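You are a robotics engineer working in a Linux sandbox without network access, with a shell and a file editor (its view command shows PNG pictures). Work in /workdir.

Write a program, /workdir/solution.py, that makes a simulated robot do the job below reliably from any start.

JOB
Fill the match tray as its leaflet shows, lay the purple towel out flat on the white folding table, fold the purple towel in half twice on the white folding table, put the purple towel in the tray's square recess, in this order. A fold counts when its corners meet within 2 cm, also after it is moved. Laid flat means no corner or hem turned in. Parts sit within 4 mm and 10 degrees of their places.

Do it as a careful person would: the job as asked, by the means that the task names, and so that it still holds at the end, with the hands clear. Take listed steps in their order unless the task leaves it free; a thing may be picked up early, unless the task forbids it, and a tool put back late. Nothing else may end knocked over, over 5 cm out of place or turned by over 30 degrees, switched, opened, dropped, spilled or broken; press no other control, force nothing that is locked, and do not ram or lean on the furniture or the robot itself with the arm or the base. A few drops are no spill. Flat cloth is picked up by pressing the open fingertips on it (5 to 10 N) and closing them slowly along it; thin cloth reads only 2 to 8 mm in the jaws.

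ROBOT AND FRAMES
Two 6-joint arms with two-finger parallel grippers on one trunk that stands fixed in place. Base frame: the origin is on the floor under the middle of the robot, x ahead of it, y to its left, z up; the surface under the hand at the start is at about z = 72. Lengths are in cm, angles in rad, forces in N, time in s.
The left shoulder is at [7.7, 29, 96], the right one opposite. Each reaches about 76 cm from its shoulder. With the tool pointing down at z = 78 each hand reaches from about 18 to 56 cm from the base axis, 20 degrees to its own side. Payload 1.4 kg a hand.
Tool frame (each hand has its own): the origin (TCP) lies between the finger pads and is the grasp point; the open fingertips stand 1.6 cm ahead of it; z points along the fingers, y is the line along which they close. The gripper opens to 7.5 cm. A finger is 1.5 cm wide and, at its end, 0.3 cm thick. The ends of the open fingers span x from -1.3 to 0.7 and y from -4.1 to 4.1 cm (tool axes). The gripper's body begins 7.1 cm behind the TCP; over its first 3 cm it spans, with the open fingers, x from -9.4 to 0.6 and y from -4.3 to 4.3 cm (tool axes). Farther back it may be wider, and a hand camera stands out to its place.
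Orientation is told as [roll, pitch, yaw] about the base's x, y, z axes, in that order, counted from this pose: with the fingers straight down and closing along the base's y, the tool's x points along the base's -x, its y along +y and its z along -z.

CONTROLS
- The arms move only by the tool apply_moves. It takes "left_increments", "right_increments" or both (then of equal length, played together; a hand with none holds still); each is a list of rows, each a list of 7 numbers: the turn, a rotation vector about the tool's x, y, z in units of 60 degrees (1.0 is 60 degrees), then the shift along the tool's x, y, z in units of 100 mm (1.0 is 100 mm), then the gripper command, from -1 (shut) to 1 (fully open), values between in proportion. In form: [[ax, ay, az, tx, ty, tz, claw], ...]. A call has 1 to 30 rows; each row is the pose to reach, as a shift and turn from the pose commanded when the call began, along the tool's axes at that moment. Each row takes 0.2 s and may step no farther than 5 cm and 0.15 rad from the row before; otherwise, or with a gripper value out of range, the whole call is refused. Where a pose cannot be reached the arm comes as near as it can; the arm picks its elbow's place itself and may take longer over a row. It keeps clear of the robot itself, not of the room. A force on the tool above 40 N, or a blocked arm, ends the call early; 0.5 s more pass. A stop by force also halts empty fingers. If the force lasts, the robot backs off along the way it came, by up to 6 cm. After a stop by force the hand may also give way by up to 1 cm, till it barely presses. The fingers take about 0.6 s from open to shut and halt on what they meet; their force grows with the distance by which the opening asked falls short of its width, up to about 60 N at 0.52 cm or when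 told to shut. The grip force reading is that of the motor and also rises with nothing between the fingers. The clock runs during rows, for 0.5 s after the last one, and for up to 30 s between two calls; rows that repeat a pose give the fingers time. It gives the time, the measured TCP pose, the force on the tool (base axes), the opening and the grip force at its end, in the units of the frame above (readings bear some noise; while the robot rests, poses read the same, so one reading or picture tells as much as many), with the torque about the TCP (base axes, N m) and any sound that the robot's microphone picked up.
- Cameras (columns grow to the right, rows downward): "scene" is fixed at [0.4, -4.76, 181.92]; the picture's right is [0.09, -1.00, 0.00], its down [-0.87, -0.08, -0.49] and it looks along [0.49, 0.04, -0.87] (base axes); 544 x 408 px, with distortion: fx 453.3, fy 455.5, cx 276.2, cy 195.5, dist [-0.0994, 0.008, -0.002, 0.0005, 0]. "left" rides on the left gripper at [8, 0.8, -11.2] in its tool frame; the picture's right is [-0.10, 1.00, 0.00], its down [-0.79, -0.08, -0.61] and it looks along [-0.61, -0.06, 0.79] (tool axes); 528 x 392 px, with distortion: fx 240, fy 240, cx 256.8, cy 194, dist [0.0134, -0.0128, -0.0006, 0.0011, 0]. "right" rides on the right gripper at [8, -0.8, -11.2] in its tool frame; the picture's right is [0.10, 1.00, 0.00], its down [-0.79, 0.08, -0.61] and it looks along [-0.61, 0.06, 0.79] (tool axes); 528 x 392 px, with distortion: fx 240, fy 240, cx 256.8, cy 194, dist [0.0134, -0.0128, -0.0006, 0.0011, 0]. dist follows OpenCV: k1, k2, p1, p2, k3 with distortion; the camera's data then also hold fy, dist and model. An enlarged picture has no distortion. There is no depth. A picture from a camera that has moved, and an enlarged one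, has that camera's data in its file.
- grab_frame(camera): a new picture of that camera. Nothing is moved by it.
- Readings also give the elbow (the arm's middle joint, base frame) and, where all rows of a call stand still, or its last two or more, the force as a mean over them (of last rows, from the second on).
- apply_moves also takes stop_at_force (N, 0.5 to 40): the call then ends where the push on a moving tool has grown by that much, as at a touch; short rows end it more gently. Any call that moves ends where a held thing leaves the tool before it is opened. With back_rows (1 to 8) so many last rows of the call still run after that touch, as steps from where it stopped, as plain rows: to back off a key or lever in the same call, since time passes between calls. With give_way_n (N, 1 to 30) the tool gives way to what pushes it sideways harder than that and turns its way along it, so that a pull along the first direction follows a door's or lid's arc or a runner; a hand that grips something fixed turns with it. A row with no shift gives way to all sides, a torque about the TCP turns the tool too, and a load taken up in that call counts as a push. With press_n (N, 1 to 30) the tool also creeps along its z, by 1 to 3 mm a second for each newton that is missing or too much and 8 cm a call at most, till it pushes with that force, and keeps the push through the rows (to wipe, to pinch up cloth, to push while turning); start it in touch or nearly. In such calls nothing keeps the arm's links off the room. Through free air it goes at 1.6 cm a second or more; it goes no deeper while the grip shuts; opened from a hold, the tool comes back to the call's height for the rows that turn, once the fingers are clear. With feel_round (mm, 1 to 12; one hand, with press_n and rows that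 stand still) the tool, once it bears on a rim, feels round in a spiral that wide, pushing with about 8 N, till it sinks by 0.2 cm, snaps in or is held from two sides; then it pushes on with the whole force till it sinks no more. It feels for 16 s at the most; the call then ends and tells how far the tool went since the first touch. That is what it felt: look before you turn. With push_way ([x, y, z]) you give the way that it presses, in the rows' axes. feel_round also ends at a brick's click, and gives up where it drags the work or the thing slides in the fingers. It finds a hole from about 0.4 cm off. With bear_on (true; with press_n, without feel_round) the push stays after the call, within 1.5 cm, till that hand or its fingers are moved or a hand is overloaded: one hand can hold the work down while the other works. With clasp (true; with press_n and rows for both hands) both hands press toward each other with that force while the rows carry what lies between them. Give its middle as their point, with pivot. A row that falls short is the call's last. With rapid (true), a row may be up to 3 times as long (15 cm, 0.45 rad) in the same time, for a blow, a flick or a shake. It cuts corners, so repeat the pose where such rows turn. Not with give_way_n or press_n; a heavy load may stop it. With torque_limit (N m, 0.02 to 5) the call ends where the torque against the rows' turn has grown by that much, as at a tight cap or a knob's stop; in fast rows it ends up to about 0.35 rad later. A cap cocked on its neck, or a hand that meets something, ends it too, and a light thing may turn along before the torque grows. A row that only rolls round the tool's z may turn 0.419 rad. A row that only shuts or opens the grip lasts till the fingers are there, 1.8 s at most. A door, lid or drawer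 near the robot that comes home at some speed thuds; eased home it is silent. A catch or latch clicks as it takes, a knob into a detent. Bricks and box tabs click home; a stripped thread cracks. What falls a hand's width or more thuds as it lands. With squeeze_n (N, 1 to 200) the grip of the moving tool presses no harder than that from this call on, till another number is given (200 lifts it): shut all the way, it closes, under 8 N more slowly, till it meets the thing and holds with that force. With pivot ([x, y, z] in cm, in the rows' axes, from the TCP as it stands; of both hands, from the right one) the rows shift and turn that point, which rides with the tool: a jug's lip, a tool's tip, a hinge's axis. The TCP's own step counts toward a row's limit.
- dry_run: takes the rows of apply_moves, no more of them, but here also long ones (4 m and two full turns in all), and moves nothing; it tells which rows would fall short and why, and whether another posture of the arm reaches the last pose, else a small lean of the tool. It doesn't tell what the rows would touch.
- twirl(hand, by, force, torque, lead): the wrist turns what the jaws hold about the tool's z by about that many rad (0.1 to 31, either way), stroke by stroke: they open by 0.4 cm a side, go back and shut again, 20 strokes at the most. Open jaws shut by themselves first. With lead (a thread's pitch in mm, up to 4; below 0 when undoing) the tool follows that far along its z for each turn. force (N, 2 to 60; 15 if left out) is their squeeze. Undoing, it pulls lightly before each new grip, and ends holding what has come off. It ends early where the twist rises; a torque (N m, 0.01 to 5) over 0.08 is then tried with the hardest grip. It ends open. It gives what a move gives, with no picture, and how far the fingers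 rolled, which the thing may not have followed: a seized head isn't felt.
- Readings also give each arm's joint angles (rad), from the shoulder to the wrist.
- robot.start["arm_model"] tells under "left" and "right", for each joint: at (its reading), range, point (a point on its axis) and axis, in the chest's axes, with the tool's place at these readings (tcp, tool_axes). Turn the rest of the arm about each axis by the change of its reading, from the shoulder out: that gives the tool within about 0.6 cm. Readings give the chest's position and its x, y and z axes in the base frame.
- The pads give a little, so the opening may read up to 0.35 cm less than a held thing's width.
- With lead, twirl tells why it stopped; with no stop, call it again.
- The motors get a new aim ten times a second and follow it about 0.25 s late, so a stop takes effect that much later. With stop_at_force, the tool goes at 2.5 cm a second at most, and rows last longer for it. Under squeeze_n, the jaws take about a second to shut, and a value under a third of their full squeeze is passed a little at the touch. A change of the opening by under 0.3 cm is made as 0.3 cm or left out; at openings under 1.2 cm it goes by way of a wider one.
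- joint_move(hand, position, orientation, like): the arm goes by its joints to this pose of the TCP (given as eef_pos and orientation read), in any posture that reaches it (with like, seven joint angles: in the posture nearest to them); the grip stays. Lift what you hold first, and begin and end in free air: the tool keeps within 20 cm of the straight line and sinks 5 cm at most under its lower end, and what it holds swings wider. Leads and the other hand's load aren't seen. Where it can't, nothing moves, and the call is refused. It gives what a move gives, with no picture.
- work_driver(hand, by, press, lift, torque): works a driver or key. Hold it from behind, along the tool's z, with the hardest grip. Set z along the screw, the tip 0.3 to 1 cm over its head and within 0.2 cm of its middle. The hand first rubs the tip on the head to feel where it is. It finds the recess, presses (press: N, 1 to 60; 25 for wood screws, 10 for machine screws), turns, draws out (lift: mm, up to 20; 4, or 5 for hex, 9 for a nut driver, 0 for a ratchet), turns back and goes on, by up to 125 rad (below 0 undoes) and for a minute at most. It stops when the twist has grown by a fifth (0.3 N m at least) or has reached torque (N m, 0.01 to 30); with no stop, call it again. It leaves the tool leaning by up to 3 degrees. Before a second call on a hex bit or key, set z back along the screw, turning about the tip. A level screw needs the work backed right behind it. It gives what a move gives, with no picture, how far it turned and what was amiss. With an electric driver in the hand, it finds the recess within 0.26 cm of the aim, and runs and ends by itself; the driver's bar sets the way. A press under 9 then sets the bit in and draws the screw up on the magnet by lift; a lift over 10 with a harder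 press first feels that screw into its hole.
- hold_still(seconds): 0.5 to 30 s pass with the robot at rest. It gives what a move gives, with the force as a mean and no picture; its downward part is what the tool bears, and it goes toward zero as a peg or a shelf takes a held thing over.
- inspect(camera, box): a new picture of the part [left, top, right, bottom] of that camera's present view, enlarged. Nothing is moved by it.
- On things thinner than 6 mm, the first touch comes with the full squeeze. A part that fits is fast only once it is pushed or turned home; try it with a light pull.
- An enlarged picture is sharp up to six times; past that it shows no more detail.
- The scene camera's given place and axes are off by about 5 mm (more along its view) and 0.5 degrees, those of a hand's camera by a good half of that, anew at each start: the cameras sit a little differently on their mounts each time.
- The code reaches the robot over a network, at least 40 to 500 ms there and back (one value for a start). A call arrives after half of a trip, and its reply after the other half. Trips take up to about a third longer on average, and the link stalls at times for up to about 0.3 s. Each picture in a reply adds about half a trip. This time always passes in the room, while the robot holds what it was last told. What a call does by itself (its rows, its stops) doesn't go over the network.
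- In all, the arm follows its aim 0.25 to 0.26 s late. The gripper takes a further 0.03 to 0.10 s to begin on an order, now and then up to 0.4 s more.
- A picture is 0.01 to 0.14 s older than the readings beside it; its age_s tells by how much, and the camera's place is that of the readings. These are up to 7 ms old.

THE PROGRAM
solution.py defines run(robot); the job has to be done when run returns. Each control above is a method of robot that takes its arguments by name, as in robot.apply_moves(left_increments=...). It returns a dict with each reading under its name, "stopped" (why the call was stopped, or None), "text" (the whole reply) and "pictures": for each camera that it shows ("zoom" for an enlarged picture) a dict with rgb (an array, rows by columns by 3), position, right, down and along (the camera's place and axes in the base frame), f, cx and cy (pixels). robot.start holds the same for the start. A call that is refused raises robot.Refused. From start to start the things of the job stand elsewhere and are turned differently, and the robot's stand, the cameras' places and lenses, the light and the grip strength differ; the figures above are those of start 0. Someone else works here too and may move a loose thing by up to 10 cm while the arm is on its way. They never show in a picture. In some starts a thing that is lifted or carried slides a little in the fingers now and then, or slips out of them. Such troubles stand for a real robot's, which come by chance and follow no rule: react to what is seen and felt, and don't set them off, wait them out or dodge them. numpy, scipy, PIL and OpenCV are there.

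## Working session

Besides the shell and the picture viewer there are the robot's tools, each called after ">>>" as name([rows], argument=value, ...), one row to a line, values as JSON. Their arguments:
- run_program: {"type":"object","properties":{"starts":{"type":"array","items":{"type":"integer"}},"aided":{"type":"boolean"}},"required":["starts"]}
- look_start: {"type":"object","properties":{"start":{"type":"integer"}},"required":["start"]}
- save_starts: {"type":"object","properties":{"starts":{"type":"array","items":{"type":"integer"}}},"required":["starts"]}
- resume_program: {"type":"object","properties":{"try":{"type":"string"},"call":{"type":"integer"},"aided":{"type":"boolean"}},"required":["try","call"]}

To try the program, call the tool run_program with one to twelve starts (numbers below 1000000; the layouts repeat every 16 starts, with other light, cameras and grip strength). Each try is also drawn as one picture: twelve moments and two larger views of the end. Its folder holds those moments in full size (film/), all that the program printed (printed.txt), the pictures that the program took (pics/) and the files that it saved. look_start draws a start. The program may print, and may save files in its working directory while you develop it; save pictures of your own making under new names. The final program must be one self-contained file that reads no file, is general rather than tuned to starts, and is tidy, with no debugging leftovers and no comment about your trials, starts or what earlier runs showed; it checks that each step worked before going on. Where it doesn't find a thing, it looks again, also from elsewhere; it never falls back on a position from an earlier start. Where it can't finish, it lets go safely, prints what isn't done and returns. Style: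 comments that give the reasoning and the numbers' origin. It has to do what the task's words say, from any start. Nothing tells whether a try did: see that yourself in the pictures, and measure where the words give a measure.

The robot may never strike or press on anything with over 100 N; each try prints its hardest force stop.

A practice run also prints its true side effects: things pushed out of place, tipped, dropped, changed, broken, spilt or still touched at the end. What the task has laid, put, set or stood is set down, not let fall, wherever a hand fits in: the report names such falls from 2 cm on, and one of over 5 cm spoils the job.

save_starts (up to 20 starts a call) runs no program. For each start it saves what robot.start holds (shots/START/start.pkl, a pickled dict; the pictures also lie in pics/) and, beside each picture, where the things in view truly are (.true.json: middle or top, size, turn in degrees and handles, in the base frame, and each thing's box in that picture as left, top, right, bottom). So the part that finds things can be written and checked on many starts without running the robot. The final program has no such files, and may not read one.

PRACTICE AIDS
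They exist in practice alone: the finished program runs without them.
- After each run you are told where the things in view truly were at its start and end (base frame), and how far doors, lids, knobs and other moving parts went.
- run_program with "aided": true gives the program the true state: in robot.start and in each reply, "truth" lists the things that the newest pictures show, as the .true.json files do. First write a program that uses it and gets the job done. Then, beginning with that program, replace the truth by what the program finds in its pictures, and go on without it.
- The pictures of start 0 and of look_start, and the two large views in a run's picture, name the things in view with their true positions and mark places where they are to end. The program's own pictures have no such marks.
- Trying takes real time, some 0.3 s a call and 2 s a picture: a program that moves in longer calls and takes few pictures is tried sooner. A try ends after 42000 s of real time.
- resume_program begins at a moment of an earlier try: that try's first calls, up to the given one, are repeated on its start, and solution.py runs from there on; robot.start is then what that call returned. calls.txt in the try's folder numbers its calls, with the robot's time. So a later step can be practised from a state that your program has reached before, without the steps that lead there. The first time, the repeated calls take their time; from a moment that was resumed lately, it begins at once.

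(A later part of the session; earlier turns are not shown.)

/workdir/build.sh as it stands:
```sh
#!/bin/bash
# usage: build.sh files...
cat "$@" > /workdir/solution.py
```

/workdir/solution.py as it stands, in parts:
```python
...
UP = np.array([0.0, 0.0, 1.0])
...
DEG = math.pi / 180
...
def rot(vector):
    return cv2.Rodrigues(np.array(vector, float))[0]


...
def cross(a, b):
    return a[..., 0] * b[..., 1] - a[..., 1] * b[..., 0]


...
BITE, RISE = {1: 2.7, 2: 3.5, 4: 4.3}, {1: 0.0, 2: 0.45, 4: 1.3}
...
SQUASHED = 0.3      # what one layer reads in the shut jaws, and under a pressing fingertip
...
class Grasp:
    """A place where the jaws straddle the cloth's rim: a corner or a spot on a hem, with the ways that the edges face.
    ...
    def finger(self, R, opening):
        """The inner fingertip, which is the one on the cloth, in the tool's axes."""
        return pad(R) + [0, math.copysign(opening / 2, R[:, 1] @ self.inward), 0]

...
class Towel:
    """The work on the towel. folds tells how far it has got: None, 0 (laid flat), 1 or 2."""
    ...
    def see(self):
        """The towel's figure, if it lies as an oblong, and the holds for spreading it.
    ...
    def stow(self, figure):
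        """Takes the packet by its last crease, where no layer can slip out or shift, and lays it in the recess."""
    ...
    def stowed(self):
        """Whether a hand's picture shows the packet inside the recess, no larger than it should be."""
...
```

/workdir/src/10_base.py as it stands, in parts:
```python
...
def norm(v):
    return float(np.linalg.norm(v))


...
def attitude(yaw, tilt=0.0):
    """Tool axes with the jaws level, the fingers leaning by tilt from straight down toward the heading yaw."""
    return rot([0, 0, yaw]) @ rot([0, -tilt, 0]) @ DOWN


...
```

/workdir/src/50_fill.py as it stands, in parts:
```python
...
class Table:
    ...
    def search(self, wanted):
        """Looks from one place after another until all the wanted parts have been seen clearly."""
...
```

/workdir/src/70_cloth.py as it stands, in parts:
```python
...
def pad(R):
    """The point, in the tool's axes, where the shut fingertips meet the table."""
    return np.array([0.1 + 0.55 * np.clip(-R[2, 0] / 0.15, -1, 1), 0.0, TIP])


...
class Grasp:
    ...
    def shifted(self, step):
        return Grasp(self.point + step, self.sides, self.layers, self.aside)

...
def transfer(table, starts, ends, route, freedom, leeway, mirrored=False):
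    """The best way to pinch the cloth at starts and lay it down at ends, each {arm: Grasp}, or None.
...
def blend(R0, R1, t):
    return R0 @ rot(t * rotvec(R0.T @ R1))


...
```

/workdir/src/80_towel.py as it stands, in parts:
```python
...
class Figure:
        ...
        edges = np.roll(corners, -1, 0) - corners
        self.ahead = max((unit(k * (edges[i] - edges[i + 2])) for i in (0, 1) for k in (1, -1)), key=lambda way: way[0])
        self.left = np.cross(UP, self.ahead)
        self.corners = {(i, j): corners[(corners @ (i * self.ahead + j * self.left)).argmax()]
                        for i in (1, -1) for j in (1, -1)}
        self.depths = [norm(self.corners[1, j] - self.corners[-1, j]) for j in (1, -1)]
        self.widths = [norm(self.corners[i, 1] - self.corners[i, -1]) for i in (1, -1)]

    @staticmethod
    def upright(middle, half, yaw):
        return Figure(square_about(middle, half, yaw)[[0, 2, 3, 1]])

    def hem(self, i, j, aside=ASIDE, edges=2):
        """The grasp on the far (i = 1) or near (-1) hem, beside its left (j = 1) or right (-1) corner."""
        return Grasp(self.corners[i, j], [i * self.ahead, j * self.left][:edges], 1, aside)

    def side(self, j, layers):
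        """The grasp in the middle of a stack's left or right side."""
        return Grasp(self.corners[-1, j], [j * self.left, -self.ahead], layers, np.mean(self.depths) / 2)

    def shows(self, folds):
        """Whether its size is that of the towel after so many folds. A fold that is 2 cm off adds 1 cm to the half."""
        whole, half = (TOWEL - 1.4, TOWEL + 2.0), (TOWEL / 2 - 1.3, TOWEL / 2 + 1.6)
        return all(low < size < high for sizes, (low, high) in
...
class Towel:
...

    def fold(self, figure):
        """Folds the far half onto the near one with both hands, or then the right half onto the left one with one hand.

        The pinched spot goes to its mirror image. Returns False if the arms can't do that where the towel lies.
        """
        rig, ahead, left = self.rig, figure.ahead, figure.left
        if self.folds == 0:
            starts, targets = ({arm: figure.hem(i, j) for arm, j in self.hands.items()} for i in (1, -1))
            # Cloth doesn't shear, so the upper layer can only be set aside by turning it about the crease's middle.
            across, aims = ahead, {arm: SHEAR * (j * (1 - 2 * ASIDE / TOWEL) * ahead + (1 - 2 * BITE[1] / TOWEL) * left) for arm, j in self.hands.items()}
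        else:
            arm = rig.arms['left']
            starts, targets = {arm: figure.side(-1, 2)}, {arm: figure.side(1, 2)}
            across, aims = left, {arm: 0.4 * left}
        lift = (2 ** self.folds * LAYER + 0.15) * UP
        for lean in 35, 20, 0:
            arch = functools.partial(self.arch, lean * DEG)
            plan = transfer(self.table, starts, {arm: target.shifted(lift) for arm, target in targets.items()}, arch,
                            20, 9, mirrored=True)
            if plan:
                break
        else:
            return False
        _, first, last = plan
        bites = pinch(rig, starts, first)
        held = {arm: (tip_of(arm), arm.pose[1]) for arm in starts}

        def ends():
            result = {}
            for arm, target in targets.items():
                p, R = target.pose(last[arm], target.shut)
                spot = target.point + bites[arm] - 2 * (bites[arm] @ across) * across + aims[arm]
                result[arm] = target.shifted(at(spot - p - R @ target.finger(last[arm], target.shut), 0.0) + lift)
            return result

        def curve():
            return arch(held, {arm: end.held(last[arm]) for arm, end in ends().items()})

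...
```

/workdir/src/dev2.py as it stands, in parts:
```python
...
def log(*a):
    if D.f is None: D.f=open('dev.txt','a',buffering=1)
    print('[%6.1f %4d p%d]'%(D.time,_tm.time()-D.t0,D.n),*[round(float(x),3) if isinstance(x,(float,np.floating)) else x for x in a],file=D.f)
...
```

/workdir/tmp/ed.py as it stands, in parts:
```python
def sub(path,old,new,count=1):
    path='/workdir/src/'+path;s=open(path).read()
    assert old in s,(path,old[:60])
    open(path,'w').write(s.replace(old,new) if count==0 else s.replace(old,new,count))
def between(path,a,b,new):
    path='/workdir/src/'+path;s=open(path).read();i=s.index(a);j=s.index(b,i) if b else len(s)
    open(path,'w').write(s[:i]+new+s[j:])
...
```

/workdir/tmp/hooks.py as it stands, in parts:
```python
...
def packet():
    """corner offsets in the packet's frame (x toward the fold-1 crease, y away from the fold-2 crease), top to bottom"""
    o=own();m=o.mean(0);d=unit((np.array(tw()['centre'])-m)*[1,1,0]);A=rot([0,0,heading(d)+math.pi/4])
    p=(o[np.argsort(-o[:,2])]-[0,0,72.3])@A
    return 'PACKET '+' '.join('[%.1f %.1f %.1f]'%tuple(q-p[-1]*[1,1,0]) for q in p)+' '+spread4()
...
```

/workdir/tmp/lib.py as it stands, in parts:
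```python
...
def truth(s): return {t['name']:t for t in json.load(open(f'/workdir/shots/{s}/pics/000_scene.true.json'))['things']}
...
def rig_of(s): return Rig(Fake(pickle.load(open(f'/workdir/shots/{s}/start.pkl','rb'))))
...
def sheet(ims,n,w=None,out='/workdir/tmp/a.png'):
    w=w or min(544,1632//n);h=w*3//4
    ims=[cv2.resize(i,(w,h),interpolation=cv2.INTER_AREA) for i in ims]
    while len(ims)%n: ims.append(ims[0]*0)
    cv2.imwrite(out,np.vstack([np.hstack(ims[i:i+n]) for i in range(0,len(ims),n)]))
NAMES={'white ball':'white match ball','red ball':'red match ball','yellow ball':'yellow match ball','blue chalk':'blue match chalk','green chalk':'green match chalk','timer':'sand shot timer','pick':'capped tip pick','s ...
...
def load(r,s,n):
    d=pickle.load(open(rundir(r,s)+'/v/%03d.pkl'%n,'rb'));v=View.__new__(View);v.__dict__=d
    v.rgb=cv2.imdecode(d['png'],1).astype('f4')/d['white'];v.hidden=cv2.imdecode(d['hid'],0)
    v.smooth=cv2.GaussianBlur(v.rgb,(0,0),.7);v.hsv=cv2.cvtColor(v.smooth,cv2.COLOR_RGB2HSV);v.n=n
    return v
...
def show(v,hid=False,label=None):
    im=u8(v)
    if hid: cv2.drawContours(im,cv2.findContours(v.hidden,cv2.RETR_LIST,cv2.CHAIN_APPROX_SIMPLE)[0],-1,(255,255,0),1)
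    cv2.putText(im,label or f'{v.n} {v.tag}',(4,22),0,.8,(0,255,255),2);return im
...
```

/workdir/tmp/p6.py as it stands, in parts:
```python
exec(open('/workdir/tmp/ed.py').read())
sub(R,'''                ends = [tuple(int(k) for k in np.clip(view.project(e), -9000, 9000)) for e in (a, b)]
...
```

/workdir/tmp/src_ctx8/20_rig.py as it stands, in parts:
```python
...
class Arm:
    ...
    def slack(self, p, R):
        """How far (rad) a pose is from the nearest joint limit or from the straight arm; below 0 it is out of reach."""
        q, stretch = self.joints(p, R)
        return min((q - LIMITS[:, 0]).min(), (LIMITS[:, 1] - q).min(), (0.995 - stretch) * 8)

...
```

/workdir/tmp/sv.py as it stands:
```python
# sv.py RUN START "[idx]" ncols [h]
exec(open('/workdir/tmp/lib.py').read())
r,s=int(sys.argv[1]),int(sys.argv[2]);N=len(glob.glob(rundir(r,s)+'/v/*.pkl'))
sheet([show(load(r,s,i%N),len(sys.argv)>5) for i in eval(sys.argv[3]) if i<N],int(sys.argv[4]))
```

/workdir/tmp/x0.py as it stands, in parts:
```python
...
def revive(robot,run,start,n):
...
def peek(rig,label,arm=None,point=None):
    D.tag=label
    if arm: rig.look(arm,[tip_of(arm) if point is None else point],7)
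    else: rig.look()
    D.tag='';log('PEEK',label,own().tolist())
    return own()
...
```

View /workdir/tmp/a.png

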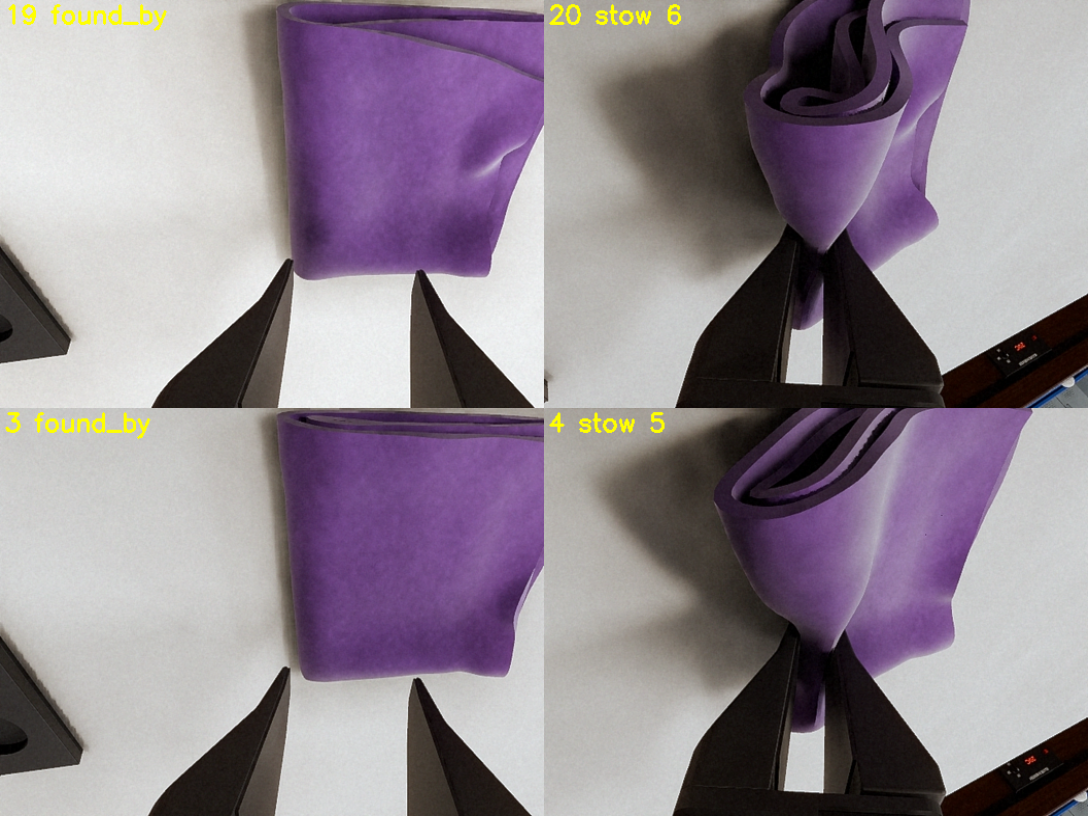

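```bash
cd /workdir && grep -n "590\.[0-9] s" runs/021_start10/calls.txt; cat > tmp/x3.py <<'EOF'

RUN=int(_os.getcwd().rsplit('/',1)[-1][:3])
CAP=[30*DEG];UNROLL=[0.]
def _pose(self,R,opening,lift=0.0):
    way,rise=math.copysign(1,R[:,1]@self.inward)*R[:,1],RISE[self.layers]
    rolled=rot(min(CAP[0],math.asin(min(1,rise/max(opening,.1))))*np.cross(way,UP))@R
    inner=self.rim+BITE[self.layers]*way+(rise+SQUASHED+lift)*UP
    return inner-rolled@self.finger(R,opening),rolled
Grasp.pose=_pose
_sl=Towel.sledging
def sl(first,last,starts,ends):
    c=_sl(first,last,starts,ends)
    return lambda t:{a:(p,rot(UNROLL[0]*np.interp(t,(0,.04,.97,1),(0,1,1,0))*np.cross(first,UP))@R) for a,(p,R) in c(t).items()}
Towel.sledging=staticmethod(sl)
_pinch=pinch
def pinch(rig,g,ax):
    r=_pinch(rig,g,ax);peek(rig,'pinched',list(g)[0]);return r
def experiment(robot):
    w=revive(robot,21,10,16);w.folds=2
    fig,_=w.see();log(packet())
    if RUN==22: BITE[4]=2.8;CAP[0]=45*DEG
    if RUN==23: BITE[4]=3.3;UNROLL[0]=30*DEG
    w.stow(fig)
    w.stowed();log(packet())
    print(packet())
EOF
./build.sh src/[1-9]0_*.py src/dev2.py tmp/hooks.py tmp/x0.py tmp/x3.py; python3 -c "import ast;ast.parse(open('solution.py').read())"
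```

```text
315:315 590.2 s apply_moves
316:316 590.5 s grab_frame
```

>>> resume_program(try="021_start10", call=315, aided=true)

```text
start 10: the program ran to its end; ended at 599 s after 7 calls; force stops 0; side effects: none; picture: runs/022_start10/film.png
truly, at the start (base frame, cm): red match ball middle [24.1, -6.3, 75.8], turned -92.0 degrees; yellow match ball middle [41.2, 13.2, 75.1], turned -19.0 degrees; white match ball middle [37.2, 3.1, 75.1], turned -73.0 degrees; blue match chalk middle [23.8, -16.4, 73.3], turned -79.0 degrees; green match chalk middle [33.2, -16.3, 73.3], turned -79.0 degrees; sand shot timer middle [49.9, -14.5, 74.5], turned -73.0 degrees; capped tip pick middle [28.6, -14.6, 74.1], turned 87.0 degrees; round tip shaper middle [48.2, -7.0, 73.5], turned -84.0 degrees; purple towel middle [58.7, 3.3, 73.8], its own corners [[52.2, 2.7, 72.4], [57.7, -4.5, 72.4], [62.7, -4.2, 72.3], [64.5, 16.2, 72.7]], 39% lying open; white folding table top [54.0, 30.0, 72.0], turned -90.0 degrees; tray's square recess top [33.0, -29.9, 72.4], turned -90.0 degrees; black ball rest middle [32.1, -6.6, 72.6], turned -92.0 degrees; wooden match tray middle [39.5, -29.9, 72.9], turned -90.0 degrees; match tray leaflet middle [77.7, -20.5, 85.3], turned -89.0 degrees
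truly, at the end (base frame, cm): red match ball middle [46.3, -29.9, 75.9], turned 131.0 degrees; yellow match ball middle [46.3, -36.9, 75.9], turned -125.0 degrees; white match ball middle [46.3, -22.9, 75.9], turned -103.0 degrees; blue match chalk middle [53.2, -21.3, 73.7], turned -180.0 degrees; green match chalk middle [53.2, -25.9, 73.7], turned 90.0 degrees; sand shot timer middle [53.4, -30.1, 74.9], turned -133.0 degrees; capped tip pick middle [53.3, -34.1, 74.5], turned 134.0 degrees; round tip shaper middle [53.4, -38.3, 73.9], turned -28.0 degrees; purple towel middle [33.3, 16.7, 73.3], its own corners [[28.9, 21.8, 74.9], [27.0, 22.6, 73.4], [28.2, 23.6, 72.7], [27.1, 23.0, 72.7]], 27% lying open; white folding table top [54.0, 30.0, 72.0], turned -90.0 degrees; tray's square recess top [33.0, -29.9, 72.4], turned -90.0 degrees; wooden match tray middle [39.5, -29.9, 72.9], turned -90.0 degrees; green t-shirt middle [36.9, 62.0, 75.5], its own corners (two of the hem, then the upper outer ends) [[28.8, 62.5, 72.2], [36.4, 64.3, 72.1], [38.5, 52.2, 72.1], [30.8, 69.3, 72.3]], the middle of its top edge [46.1, 56.7, 72.2], 17% lying open; black ball rest middle [32.1, -6.6, 72.6], turned -92.0 degrees; match tray leaflet middle [77.7, -20.5, 85.3], turned -89.0 degrees
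error Trouble('the recess is out of reach')
```

>>> resume_program(try="021_start10", call=315, aided=true)

```text
start 10: the program ran to its end; ended at 631 s after 25 calls; force stops 0; side effects: none; picture: runs/023_start10/film.png
truly, at the start (base frame, cm): red match ball middle [24.1, -6.3, 75.8], turned -92.0 degrees; yellow match ball middle [41.2, 13.2, 75.1], turned -19.0 degrees; white match ball middle [37.2, 3.1, 75.1], turned -73.0 degrees; blue match chalk middle [23.8, -16.4, 73.3], turned -79.0 degrees; green match chalk middle [33.2, -16.3, 73.3], turned -79.0 degrees; sand shot timer middle [49.9, -14.5, 74.5], turned -73.0 degrees; capped tip pick middle [28.6, -14.6, 74.1], turned 87.0 degrees; round tip shaper middle [48.2, -7.0, 73.5], turned -84.0 degrees; purple towel middle [58.7, 3.3, 73.8], its own corners [[52.2, 2.7, 72.4], [57.7, -4.5, 72.4], [62.7, -4.2, 72.3], [64.5, 16.2, 72.7]], 39% lying open; white folding table top [54.0, 30.0, 72.0], turned -90.0 degrees; tray's square recess top [33.0, -29.9, 72.4], turned -90.0 degrees; black ball rest middle [32.1, -6.6, 72.6], turned -92.0 degrees; wooden match tray middle [39.5, -29.9, 72.9], turned -90.0 degrees; match tray leaflet middle [77.7, -20.5, 85.3], turned -89.0 degrees
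truly, at the end (base frame, cm): red match ball middle [46.3, -29.9, 75.9], turned 131.0 degrees; yellow match ball middle [46.3, -36.9, 75.9], turned -125.0 degrees; white match ball middle [46.3, -22.9, 75.9], turned -103.0 degrees; blue match chalk middle [53.2, -21.3, 73.7], turned -180.0 degrees; green match chalk middle [53.2, -25.9, 73.7], turned 90.0 degrees; sand shot timer middle [53.4, -30.1, 74.9], turned -133.0 degrees; capped tip pick middle [53.3, -34.1, 74.5], turned 134.0 degrees; round tip shaper middle [53.4, -38.3, 73.9], turned -28.0 degrees; purple towel middle [32.4, -30.0, 73.7], its own corners [[26.7, -25.3, 74.9], [25.9, -24.4, 73.6], [27.2, -22.9, 73.2], [26.2, -23.4, 73.1]], 26% lying open; white folding table top [54.0, 30.0, 72.0], turned -90.0 degrees; tray's square recess top [33.0, -29.9, 72.4], turned -90.0 degrees; wooden match tray middle [39.5, -29.9, 72.9], turned -90.0 degrees; black ball rest middle [32.1, -6.6, 72.6], turned -92.0 degrees; green t-shirt middle [36.9, 62.0, 75.5], its own corners (two of the hem, then the upper outer ends) [[28.8, 62.5, 72.2], [36.4, 64.3, 72.1], [38.5, 52.2, 72.1], [30.8, 69.3, 72.3]], the middle of its top edge [46.1, 56.7, 72.2], 17% lying open
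PACKET [0.5 -1.9 2.6] [-0.3 -1.0 1.3] [1.0 0.5 0.9] [0.0 0.0 0.8] maxH 2.45 max3 2.98
```

```bash
cd /workdir; for r in 022 023; do grep -E "PACKET|pinch|own|Error" runs/${r}_start10/dev.txt | cut -c1-200; done; python3 - <<'EOF'
exec(open('/workdir/tmp/lib.py').read())
sheet([show(load(r,10,i)) for r in(22,23) for i in(4,5,6,8)],4)
EOF
```

```text
[ 593.6  378 p2] PACKET [1.9 -1.1 2.6] [-0.1 -0.4 1.1] [1.1 0.7 0.4] [0.0 0.0 0.4] maxH 2.16 max3 3.09
[ 593.6   16 p2] PACKET [1.9 -1.1 2.6] [-0.1 -0.4 1.1] [1.1 0.7 0.4] [0.0 0.0 0.4] maxH 2.16 max3 3.09
[ 605.2   46 p4]        pinch r inner 3.33 z 3.22 outer -0.33 z 1.90 gap 3.89 F [ 0.5 -0.1  0.1]
[ 607.8   62 p4]        pinch r inner 3.48 z 2.21 outer -0.18 z 0.88 gap 3.89 F [-1.2 -1.4  1. ]
[ 609.4   72 p4]        pinch r inner 3.09 z 1.18 outer -0.59 z -0.08 gap 3.89 F [ 0.4 -1.  15.9]
[ 612.0   99 p4]        pinch r inner 2.37 z 0.76 outer 1.25 z 0.15 gap 1.28 F [ 0.03 -4.18 10.73]
[ 612.0   99 p4] pinch [('right', (-2, 10), 'gap', 1.28, 'tip', array([33.08, 12.62, 72.46]), 'bite', array([6.19, 2.83, 0.  ]))]
[ 612.0  105 p5] PEEK pinched [[28.4, 20.8, 74.6], [26.9, 21.5, 73.4], [28.2, 22.7, 72.7], [27.0, 22.0, 72.7]]
[ 615.1  148 p6]    own [[27.2, 16.7, 74.6], [26.0, 17.1, 73.3], [27.2, 18.3, 72.7], [26.1, 17.3, 72.7]] maxH 1.70 max3 2.48
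[ 623.9  268 p8]    own [[26.9, -25.4, 74.9], [25.9, -24.5, 73.6], [27.2, -22.9, 73.2], [26.2, -23.4, 73.1]] maxH 2.52 max3 3.04
[ 630.8  313 p9] PACKET [0.5 -1.9 2.6] [-0.3 -1.0 1.3] [1.0 0.5 0.9] [0.0 0.0 0.8] maxH 2.45 max3 2.98Traceback (most recent call last):
  File "<stdin>", line 2, in <module>
  File "<string>", line 17, in load
FileNotFoundError: [Errno 2] No such file or directory: '/workdir/runs/022_start10/v/004.pkl'
```

View /workdir/tmp/a.png

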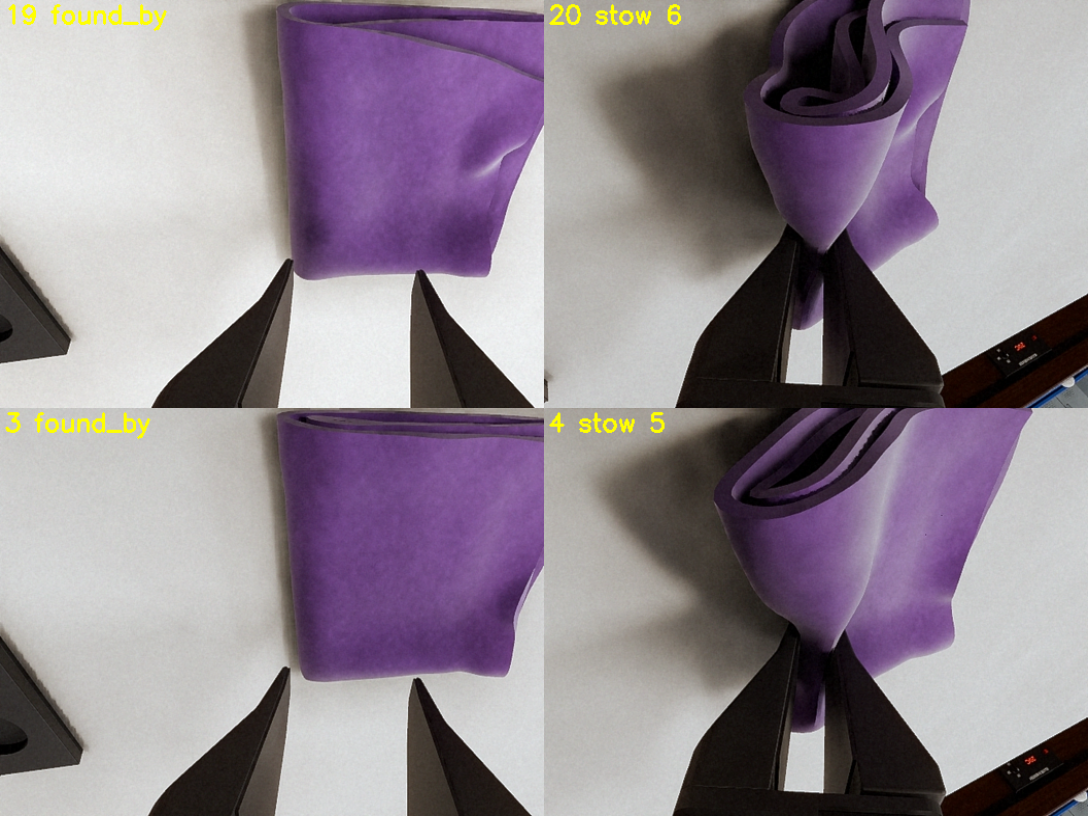

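```bash
cd /workdir && cat tmp/lib.py | head -60; cat tmp/mock.py; python3 tmp/sv.py 023 10 "[4,5,6,8]" 2
```

```text
import glob,pickle,json,time,sys
for f in sorted(glob.glob('/workdir/src/[1-8]0_*.py')): exec(compile(open(f).read(),f,'exec'))
np.set_printoptions(precision=2,suppress=True,linewidth=190)
def truth(s): return {t['name']:t for t in json.load(open(f'/workdir/shots/{s}/pics/000_scene.true.json'))['things']}
class Fake:
    def __init__(s,start): s.start=start
def rig_of(s): return Rig(Fake(pickle.load(open(f'/workdir/shots/{s}/start.pkl','rb'))))
def u8(v): return np.clip(v.rgb[:,:,::-1]*220,0,255).astype('u1').copy()
def sheet(ims,n,w=None,out='/workdir/tmp/a.png'):
    w=w or min(544,1632//n);h=w*3//4
    ims=[cv2.resize(i,(w,h),interpolation=cv2.INTER_AREA) for i in ims]
    while len(ims)%n: ims.append(ims[0]*0)
    cv2.imwrite(out,np.vstack([np.hstack(ims[i:i+n]) for i in range(0,len(ims),n)]))
NAMES={'white ball':'white match ball','red ball':'red match ball','yellow ball':'yellow match ball','blue chalk':'blue match chalk','green chalk':'green match chalk','timer':'sand shot timer','pick':'capped tip pick','shaper':'round tip shaper'}
def rundir(r,s): return '/workdir/runs/%03d_start%d'%(r,s)
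def load(r,s,n):
    d=pickle.load(open(rundir(r,s)+'/v/%03d.pkl'%n,'rb'));v=View.__new__(View);v.__dict__=d
    v.rgb=cv2.imdecode(d['png'],1).astype('f4')/d['white'];v.hidden=cv2.imdecode(d['hid'],0)
    v.smooth=cv2.GaussianBlur(v.rgb,(0,0),.7);v.hsv=cv2.cvtColor(v.smooth,cv2.COLOR_RGB2HSV);v.n=n
    return v
def views(r,s): return (load(r,s,n) for n in range(len(glob.glob(rundir(r,s)+'/v/*.pkl'))))
def show(v,hid=False,label=None):
    im=u8(v)
    if hid: cv2.drawContours(im,cv2.findContours(v.hidden,cv2.RETR_LIST,cv2.CHAIN_APPROX_SIMPLE)[0],-1,(255,255,0),1)
    cv2.putText(im,label or f'{v.n} {v.tag}',(4,22),0,.8,(0,255,255),2);return im
def dots(im,px,col=(0,255,0),r=1):
    for p in np.reshape(px,(-1,2)):
        if np.isfinite(p).all() and abs(p).max()<5000: cv2.circle(im,(int(round(p[0])),int(round(p[1]))),r,col,-1)
    return im
# kinematic dry run of the cloth stages on every layout: mock.py "[starts]" [noise]
exec(open('/workdir/tmp/lib.py').read())
class M: stage='';worst={}
def gap2(poses):
    clouds=[]
    for arm,(p,R) in poses.items():
        j=arm.skeleton(arm.joints(p,R)[0])[0];clouds.append(np.r_[np.linspace(j[1],j[2],6),j[3:4],p+gripper_points(arm,3.0)@R.T])
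    r=np.where(np.arange(len(clouds[0]))<7,5.0,0.0);return (cdist(*clouds)-r-r[:,None]).min()
def play(self,tracks,touching,options):
    n=len(next(iter(tracks.values())))
    for i in range(n):
        poses={a:a.pose[:2] for a in self.arms.values()};w=M.worst.setdefault(M.stage,[9,9,9])
        for arm,t in tracks.items():
            q,st=solve(arm.side,*t[i][:2]);p,R=arm.pose_at(q);w[0]=min(w[0],(q-LIMITS[:,0]).min(),(LIMITS[:,1]-q).min())
            w[1]=min(w[1],M.table.clearance(p+gripper_points(arm,3.0)@R.T,None,False));poses[arm]=p,R
        if norm(np.subtract(*[x[0] for x in poses.values()]))<45: w[2]=min(w[2],gap2(poses))
    for arm,t in tracks.items():
        arm.command,arm.opening=t[-1][:2],t[-1][2];arm.read=solve(arm.side,*arm.command)[0];arm.gap=max(.4,arm.opening)
Rig.play=play;Rig.renew=lambda s,a:None;Rig.look=lambda s,*a,**k:s.scene;Arm.pushing=lambda s,p,R,f:(p,R)
def bare_table(*v,**k):
    chart=Chart((10,-70),(75,80),.5);P=np.dstack([chart.xy,chart.xy[...,0]*0+72]).reshape(-1,3);u,w,_=M.table.tray.local(P).T
    k=M.T['black ball rest'];L=(P-k['centre'])@rot([0,0,k['yaw']*DEG])
    bare=(u>-20)&(u<27)&(w>11)&(w<75)&~((abs(L[:,0])<3.5)&(abs(L[:,1])<12))&(P[:,0]>19)
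    return chart,cv2.distanceTransform(np.pad(bare.reshape(chart.xy.shape[:2]),1).astype('u1'),cv2.DIST_L2,5)[1:-1,1:-1]*.5
Grasp.found_by=lambda s,*a:s
Table.update_tray=lambda *a:None
def att(R): return round(hand_yaw(R)/DEG),round(math.asin(-R[2,0])/DEG)
_p=pinch;_r=release
def pinch(rig,g,ax): M.info.append(M.stage+' '+str([att(R) for R in ax.values()]).replace(' ',''));return _p(rig,g,ax)
def release(rig,g,ax): M.info.append('>'+str([att(R) for R in ax.values()]).replace(' ',''));return _r(rig,g,ax)
def setup(s):
    rig=rig_of(s);M.T=T=truth(s);t=T['wooden match tray'];tray=Tray(*t['centre'][:2],(t['yaw']+90)*DEG)
    M.table=table=Table(rig,tray);M.worst={};M.info=[]
    for a in rig.arms.values(): a.band*=0
    for p in table.parts: p.centre,p.axes,p.seated=p.seat(tray),tray.axes,True
    M.stage='site';return Towel(table)
if __name__=='__main__':
  rs=np.random.RandomState(1);noise=float(sys.argv[2]) if len(sys.argv)>2 else 0
  for s in eval(sys.argv[1]):
    t0=time.time();tw=setup(s);rig=tw.rig;S=tw.site;tray=tw.table.tray;out=[]
    if noise: S=Figure.upright(S.middle+np.r_[rs.randn(2)*noise,0],TOWEL/2,heading(S.ahead)+rs.randn()*3*DEG*noise)
    try:
        for i in 1,-1:
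            M.stage='spread%d'%i;tw.middle=S.middle;tw.spread([(1,0,[S.hem(i,1),S.hem(i,-1)])]);rig.park(*tw.hands)
        M.stage='fold1';tw.folds=0;out.append(tw.fold(S))
        c=S.corners;mid={j:(c[1,j]+c[-1,j])/2 for j in(1,-1)};H=Figure(np.array([c[-1,-1],mid[-1],mid[1],c[-1,1]]))
        rig.park(*tw.hands);M.stage='fold2';tw.folds=1;out.append(tw.fold(H))
        Q=Figure(np.array([c[-1,1],mid[1],S.middle,(c[-1,-1]+c[-1,1])/2]));rig.park(*tw.hands);M.stage='stow';tw.stow(Q)
    except (Trouble,Mishap) as e: out.append(repr(e))
    print(s,'tray',tray.centre[:2],'site',S.middle[:2],round(heading(S.ahead)/DEG),out,'%.0fs'%(time.time()-t0),' '.join(M.info))
    print('      ',{k:np.round(w,2).tolist() for k,w in M.worst.items() if k!='site'})
```

View /workdir/tmp/a.png

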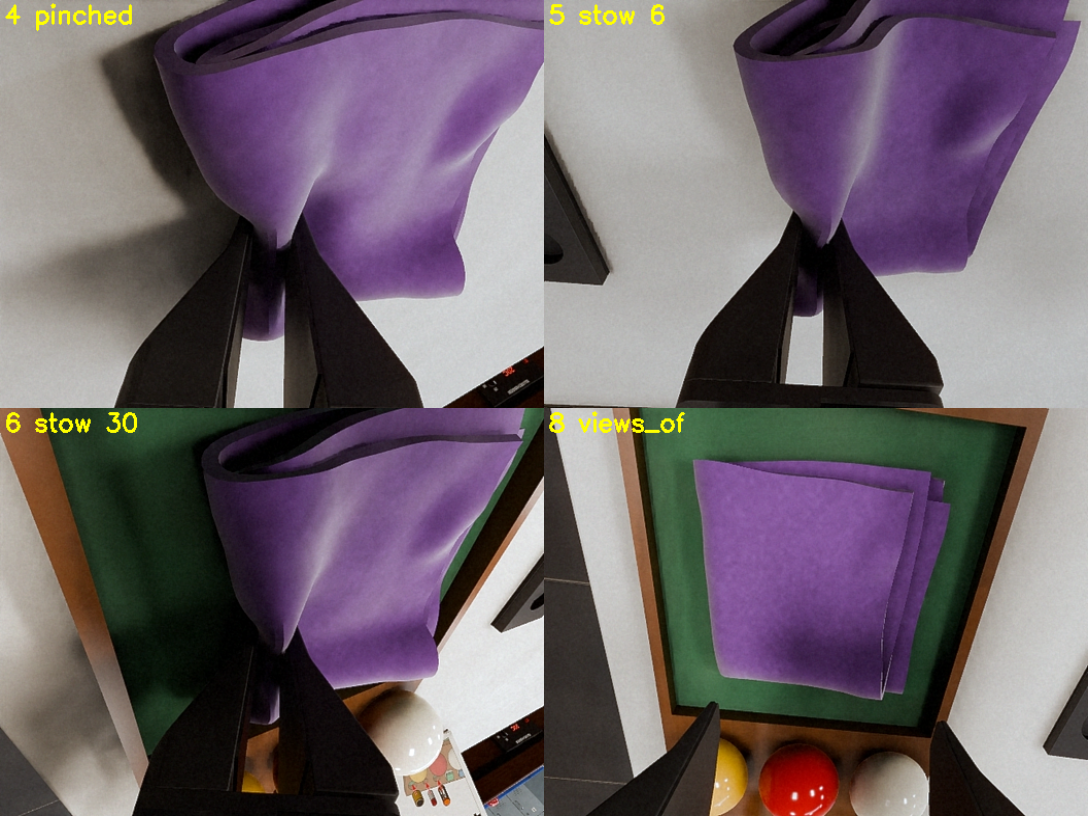

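```bash
cd /workdir && cat > /tmp/e.py <<'EOF'
exec(open('/workdir/tmp/ed.py').read())
W='80_towel.py'; C='70_cloth.py'; O='60_outline.py'
between(W,'''    @staticmethod
    def arch(''','''    def fold(''','''    @staticmethod
    def arch(starts, ends):
        """The curve of a fold. It rises at 55 degrees: any steeper, it would pull the half that stays after it."""
        return lambda t: {arm: (start + t * (ends[arm][0] - start)
                                + 0.45 * norm(ends[arm][0] - start) * math.sin(math.pi * t) * UP, blend(R, ends[arm][1], t))
                          for arm, (start, R) in starts.items()}

''')
between(W,'''        for lean in 35, 20, 0:''','''        _, first, last = plan
        bites''','''        plan = transfer(self.table, starts, {arm: target.shifted(lift) for arm, target in targets.items()}, self.arch,
                        20, 9, mirrored=True)
        if not plan:
            return False
''')
sub(W,"return arch(held,","return self.arch(held,")
EOF
python3 /tmp/e.py; cat > /tmp/q.py <<'EOF'
exec(open('/workdir/tmp/lib.py').read())
import re
for s in range(16):
    T=truth(s);t=T['wooden match tray'];k=T['black ball rest']
    print(s,'tray',t['centre'][:2],t['yaw'],'rest',k['centre'][:2],k['yaw'],'towel',T['purple towel']['centre'][:2],[ (n,v['centre'][:2]) for n,v in T.items() if n not in NAMES.values() and n not in('wooden match tray','black ball rest','purple towel','white folding table',"tray's square recess",'match tray leaflet') and 15<v['centre'][0]<70 and abs(v['centre'][1])<70 and v['centre'][2]>70])
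for s in (0,1,3,6,8,9,10,11,13,20,21):
    L=open(f'/workdir/runs/015_start{s}/dev.txt').read().split('\n')
    site=[l.split('find_site')[1] for l in L if 'find_site' in l]
    flat=[np.array(eval(re.search(r'(\[\[.*\]\])',l)[1])).mean(0)[:2] for l in L if 'TRUE open' in l and float(l.split('open')[1].split()[0])>.95]
    print(s,site,*flat)
rig=rig_of(10);a=rig.arms['right']
for roll in 0,15,30:
    print('roll',roll)
    for x in 30,34,38,42:
        print(x,[next((t for t in(2,10,18,25,31,36,41) if a.slack(*(lambda R:(np.array([x,y,73.5])-R@pad(R),R))(rot([roll*DEG,0,0])@attitude(0,t*DEG)))>.05),None) for y in range(6,32,2)])
EOF
python3 /tmp/q.py
```

```text
0 tray [39.5, -29.9] -90.0 rest [34.0, -6.0] -90.0 towel [57.7, -1.8] []
1 tray [39.5, -34.9] -90.0 rest [37.0, -11.7] -89.0 towel [57.8, -1.1] []
2 tray [59.7, 3.2] -45.0 rest [38.9, 16.3] -45.0 towel [56.6, 34.8] []
3 tray [34.5, -19.9] -90.0 rest [29.0, 4.0] -90.0 towel [54.8, 10.0] []
4 tray [39.5, -29.9] -90.0 rest [34.0, -6.0] -90.0 towel [58.7, -4.6] []
5 tray [34.5, -34.9] -90.0 rest [29.0, -11.0] -90.0 towel [53.7, -7.1] []
6 tray [39.5, -29.9] -90.0 rest [34.0, -6.0] -90.0 towel [59.9, -3.0] []
7 tray [34.5, -34.9] -90.0 rest [27.3, -11.8] -101.0 towel [54.4, -3.6] []
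8 tray [34.5, -34.9] -90.0 rest [29.0, -11.0] -90.0 towel [52.7, -6.8] []
9 tray [39.5, -29.9] -90.0 rest [32.0, -3.4] -90.0 towel [57.7, -1.8] []
10 tray [39.5, -29.9] -90.0 rest [32.1, -6.6] -92.0 towel [58.7, 3.3] []
11 tray [34.5, -19.9] -90.0 rest [28.1, 3.0] -91.0 towel [54.0, 11.7] []
12 tray [34.5, -39.9] -90.0 rest [27.7, -15.5] -89.0 towel [53.2, -11.8] []
13 tray [39.5, -29.9] -90.0 rest [34.0, -6.0] -90.0 towel [58.6, -3.7] []
14 tray [39.5, -29.9] -90.0 rest [33.8, -6.4] -91.0 towel [59.9, -3.4] []
15 tray [39.5, -34.9] -90.0 rest [36.1, -12.9] -92.0 towel [57.7, -6.8] []
0 [' [40. 12. 72.] 0.0'] [40.02 11.68]
1 [' [40.  7. 72.] 0.0'] [39.93  6.55]
3 [' [41. 22. 72.] -8.0'] [41.77 19.15]
6 [' [40. 12. 72.] 0.0'] [40.8  10.07] [39.52 12.15]
8 [' [42.  7. 72.] 0.0'] [41.88  6.92]
9 [' [40. 15. 72.] 0.0'] [41.05 13.27] [39.88 15.18]
10 [' [40. 12. 72.] 0.0'] [39.15 10.07]
11 [' [41. 21. 72.] -8.0'] [39.47 22.27] [40.12 20.72] [41.35 21.28]
13 [' [40. 12. 72.] 0.0'] [39.88 12.72]
20 [' [44. 19. 72.] -24.0'] [44.08 19.85] [44.2  18.73]
21 [' [41. 14. 72.] -8.0'] [41.2  14.07] [40.73 14.15] [41.12 13.98] [41.   13.88]
roll 0
30 [2, 2, 2, 2, 2, 10, 18, 25, 41, None, None, None, None]
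34 [2, 2, 2, 2, 10, 18, 25, 36, None, None, None, None, None]
38 [2, 2, 10, 18, 18, 25, 36, 41, None, None, None, None, None]
42 [10, 10, 18, 25, 25, 36, 41, None, None, None, None, None, None]
roll 15
30 [2, 2, 2, 2, 2, 2, 2, 2, 10, 18, 25, 36, None]
34 [2, 2, 2, 2, 2, 2, 2, 10, 18, 25, 31, None, None]
38 [2, 2, 2, 2, 2, 10, 10, 18, 25, 31, 41, None, None]
42 [2, 2, 2, 10, 10, 18, 18, 25, 31, 41, None, None, None]
roll 30
30 [2, 2, 2, 2, 2, 2, 2, 2, 2, 2, 2, 2, 10]
34 [2, 2, 2, 2, 2, 2, 2, 2, 2, 2, 10, 18, 25]
38 [2, 2, 2, 2, 2, 2, 2, 2, 2, 10, 18, 25, 31]
42 [2, 2, 2, 2, 2, 2, 2, 10, 18, 18, 25, 36, None]
```

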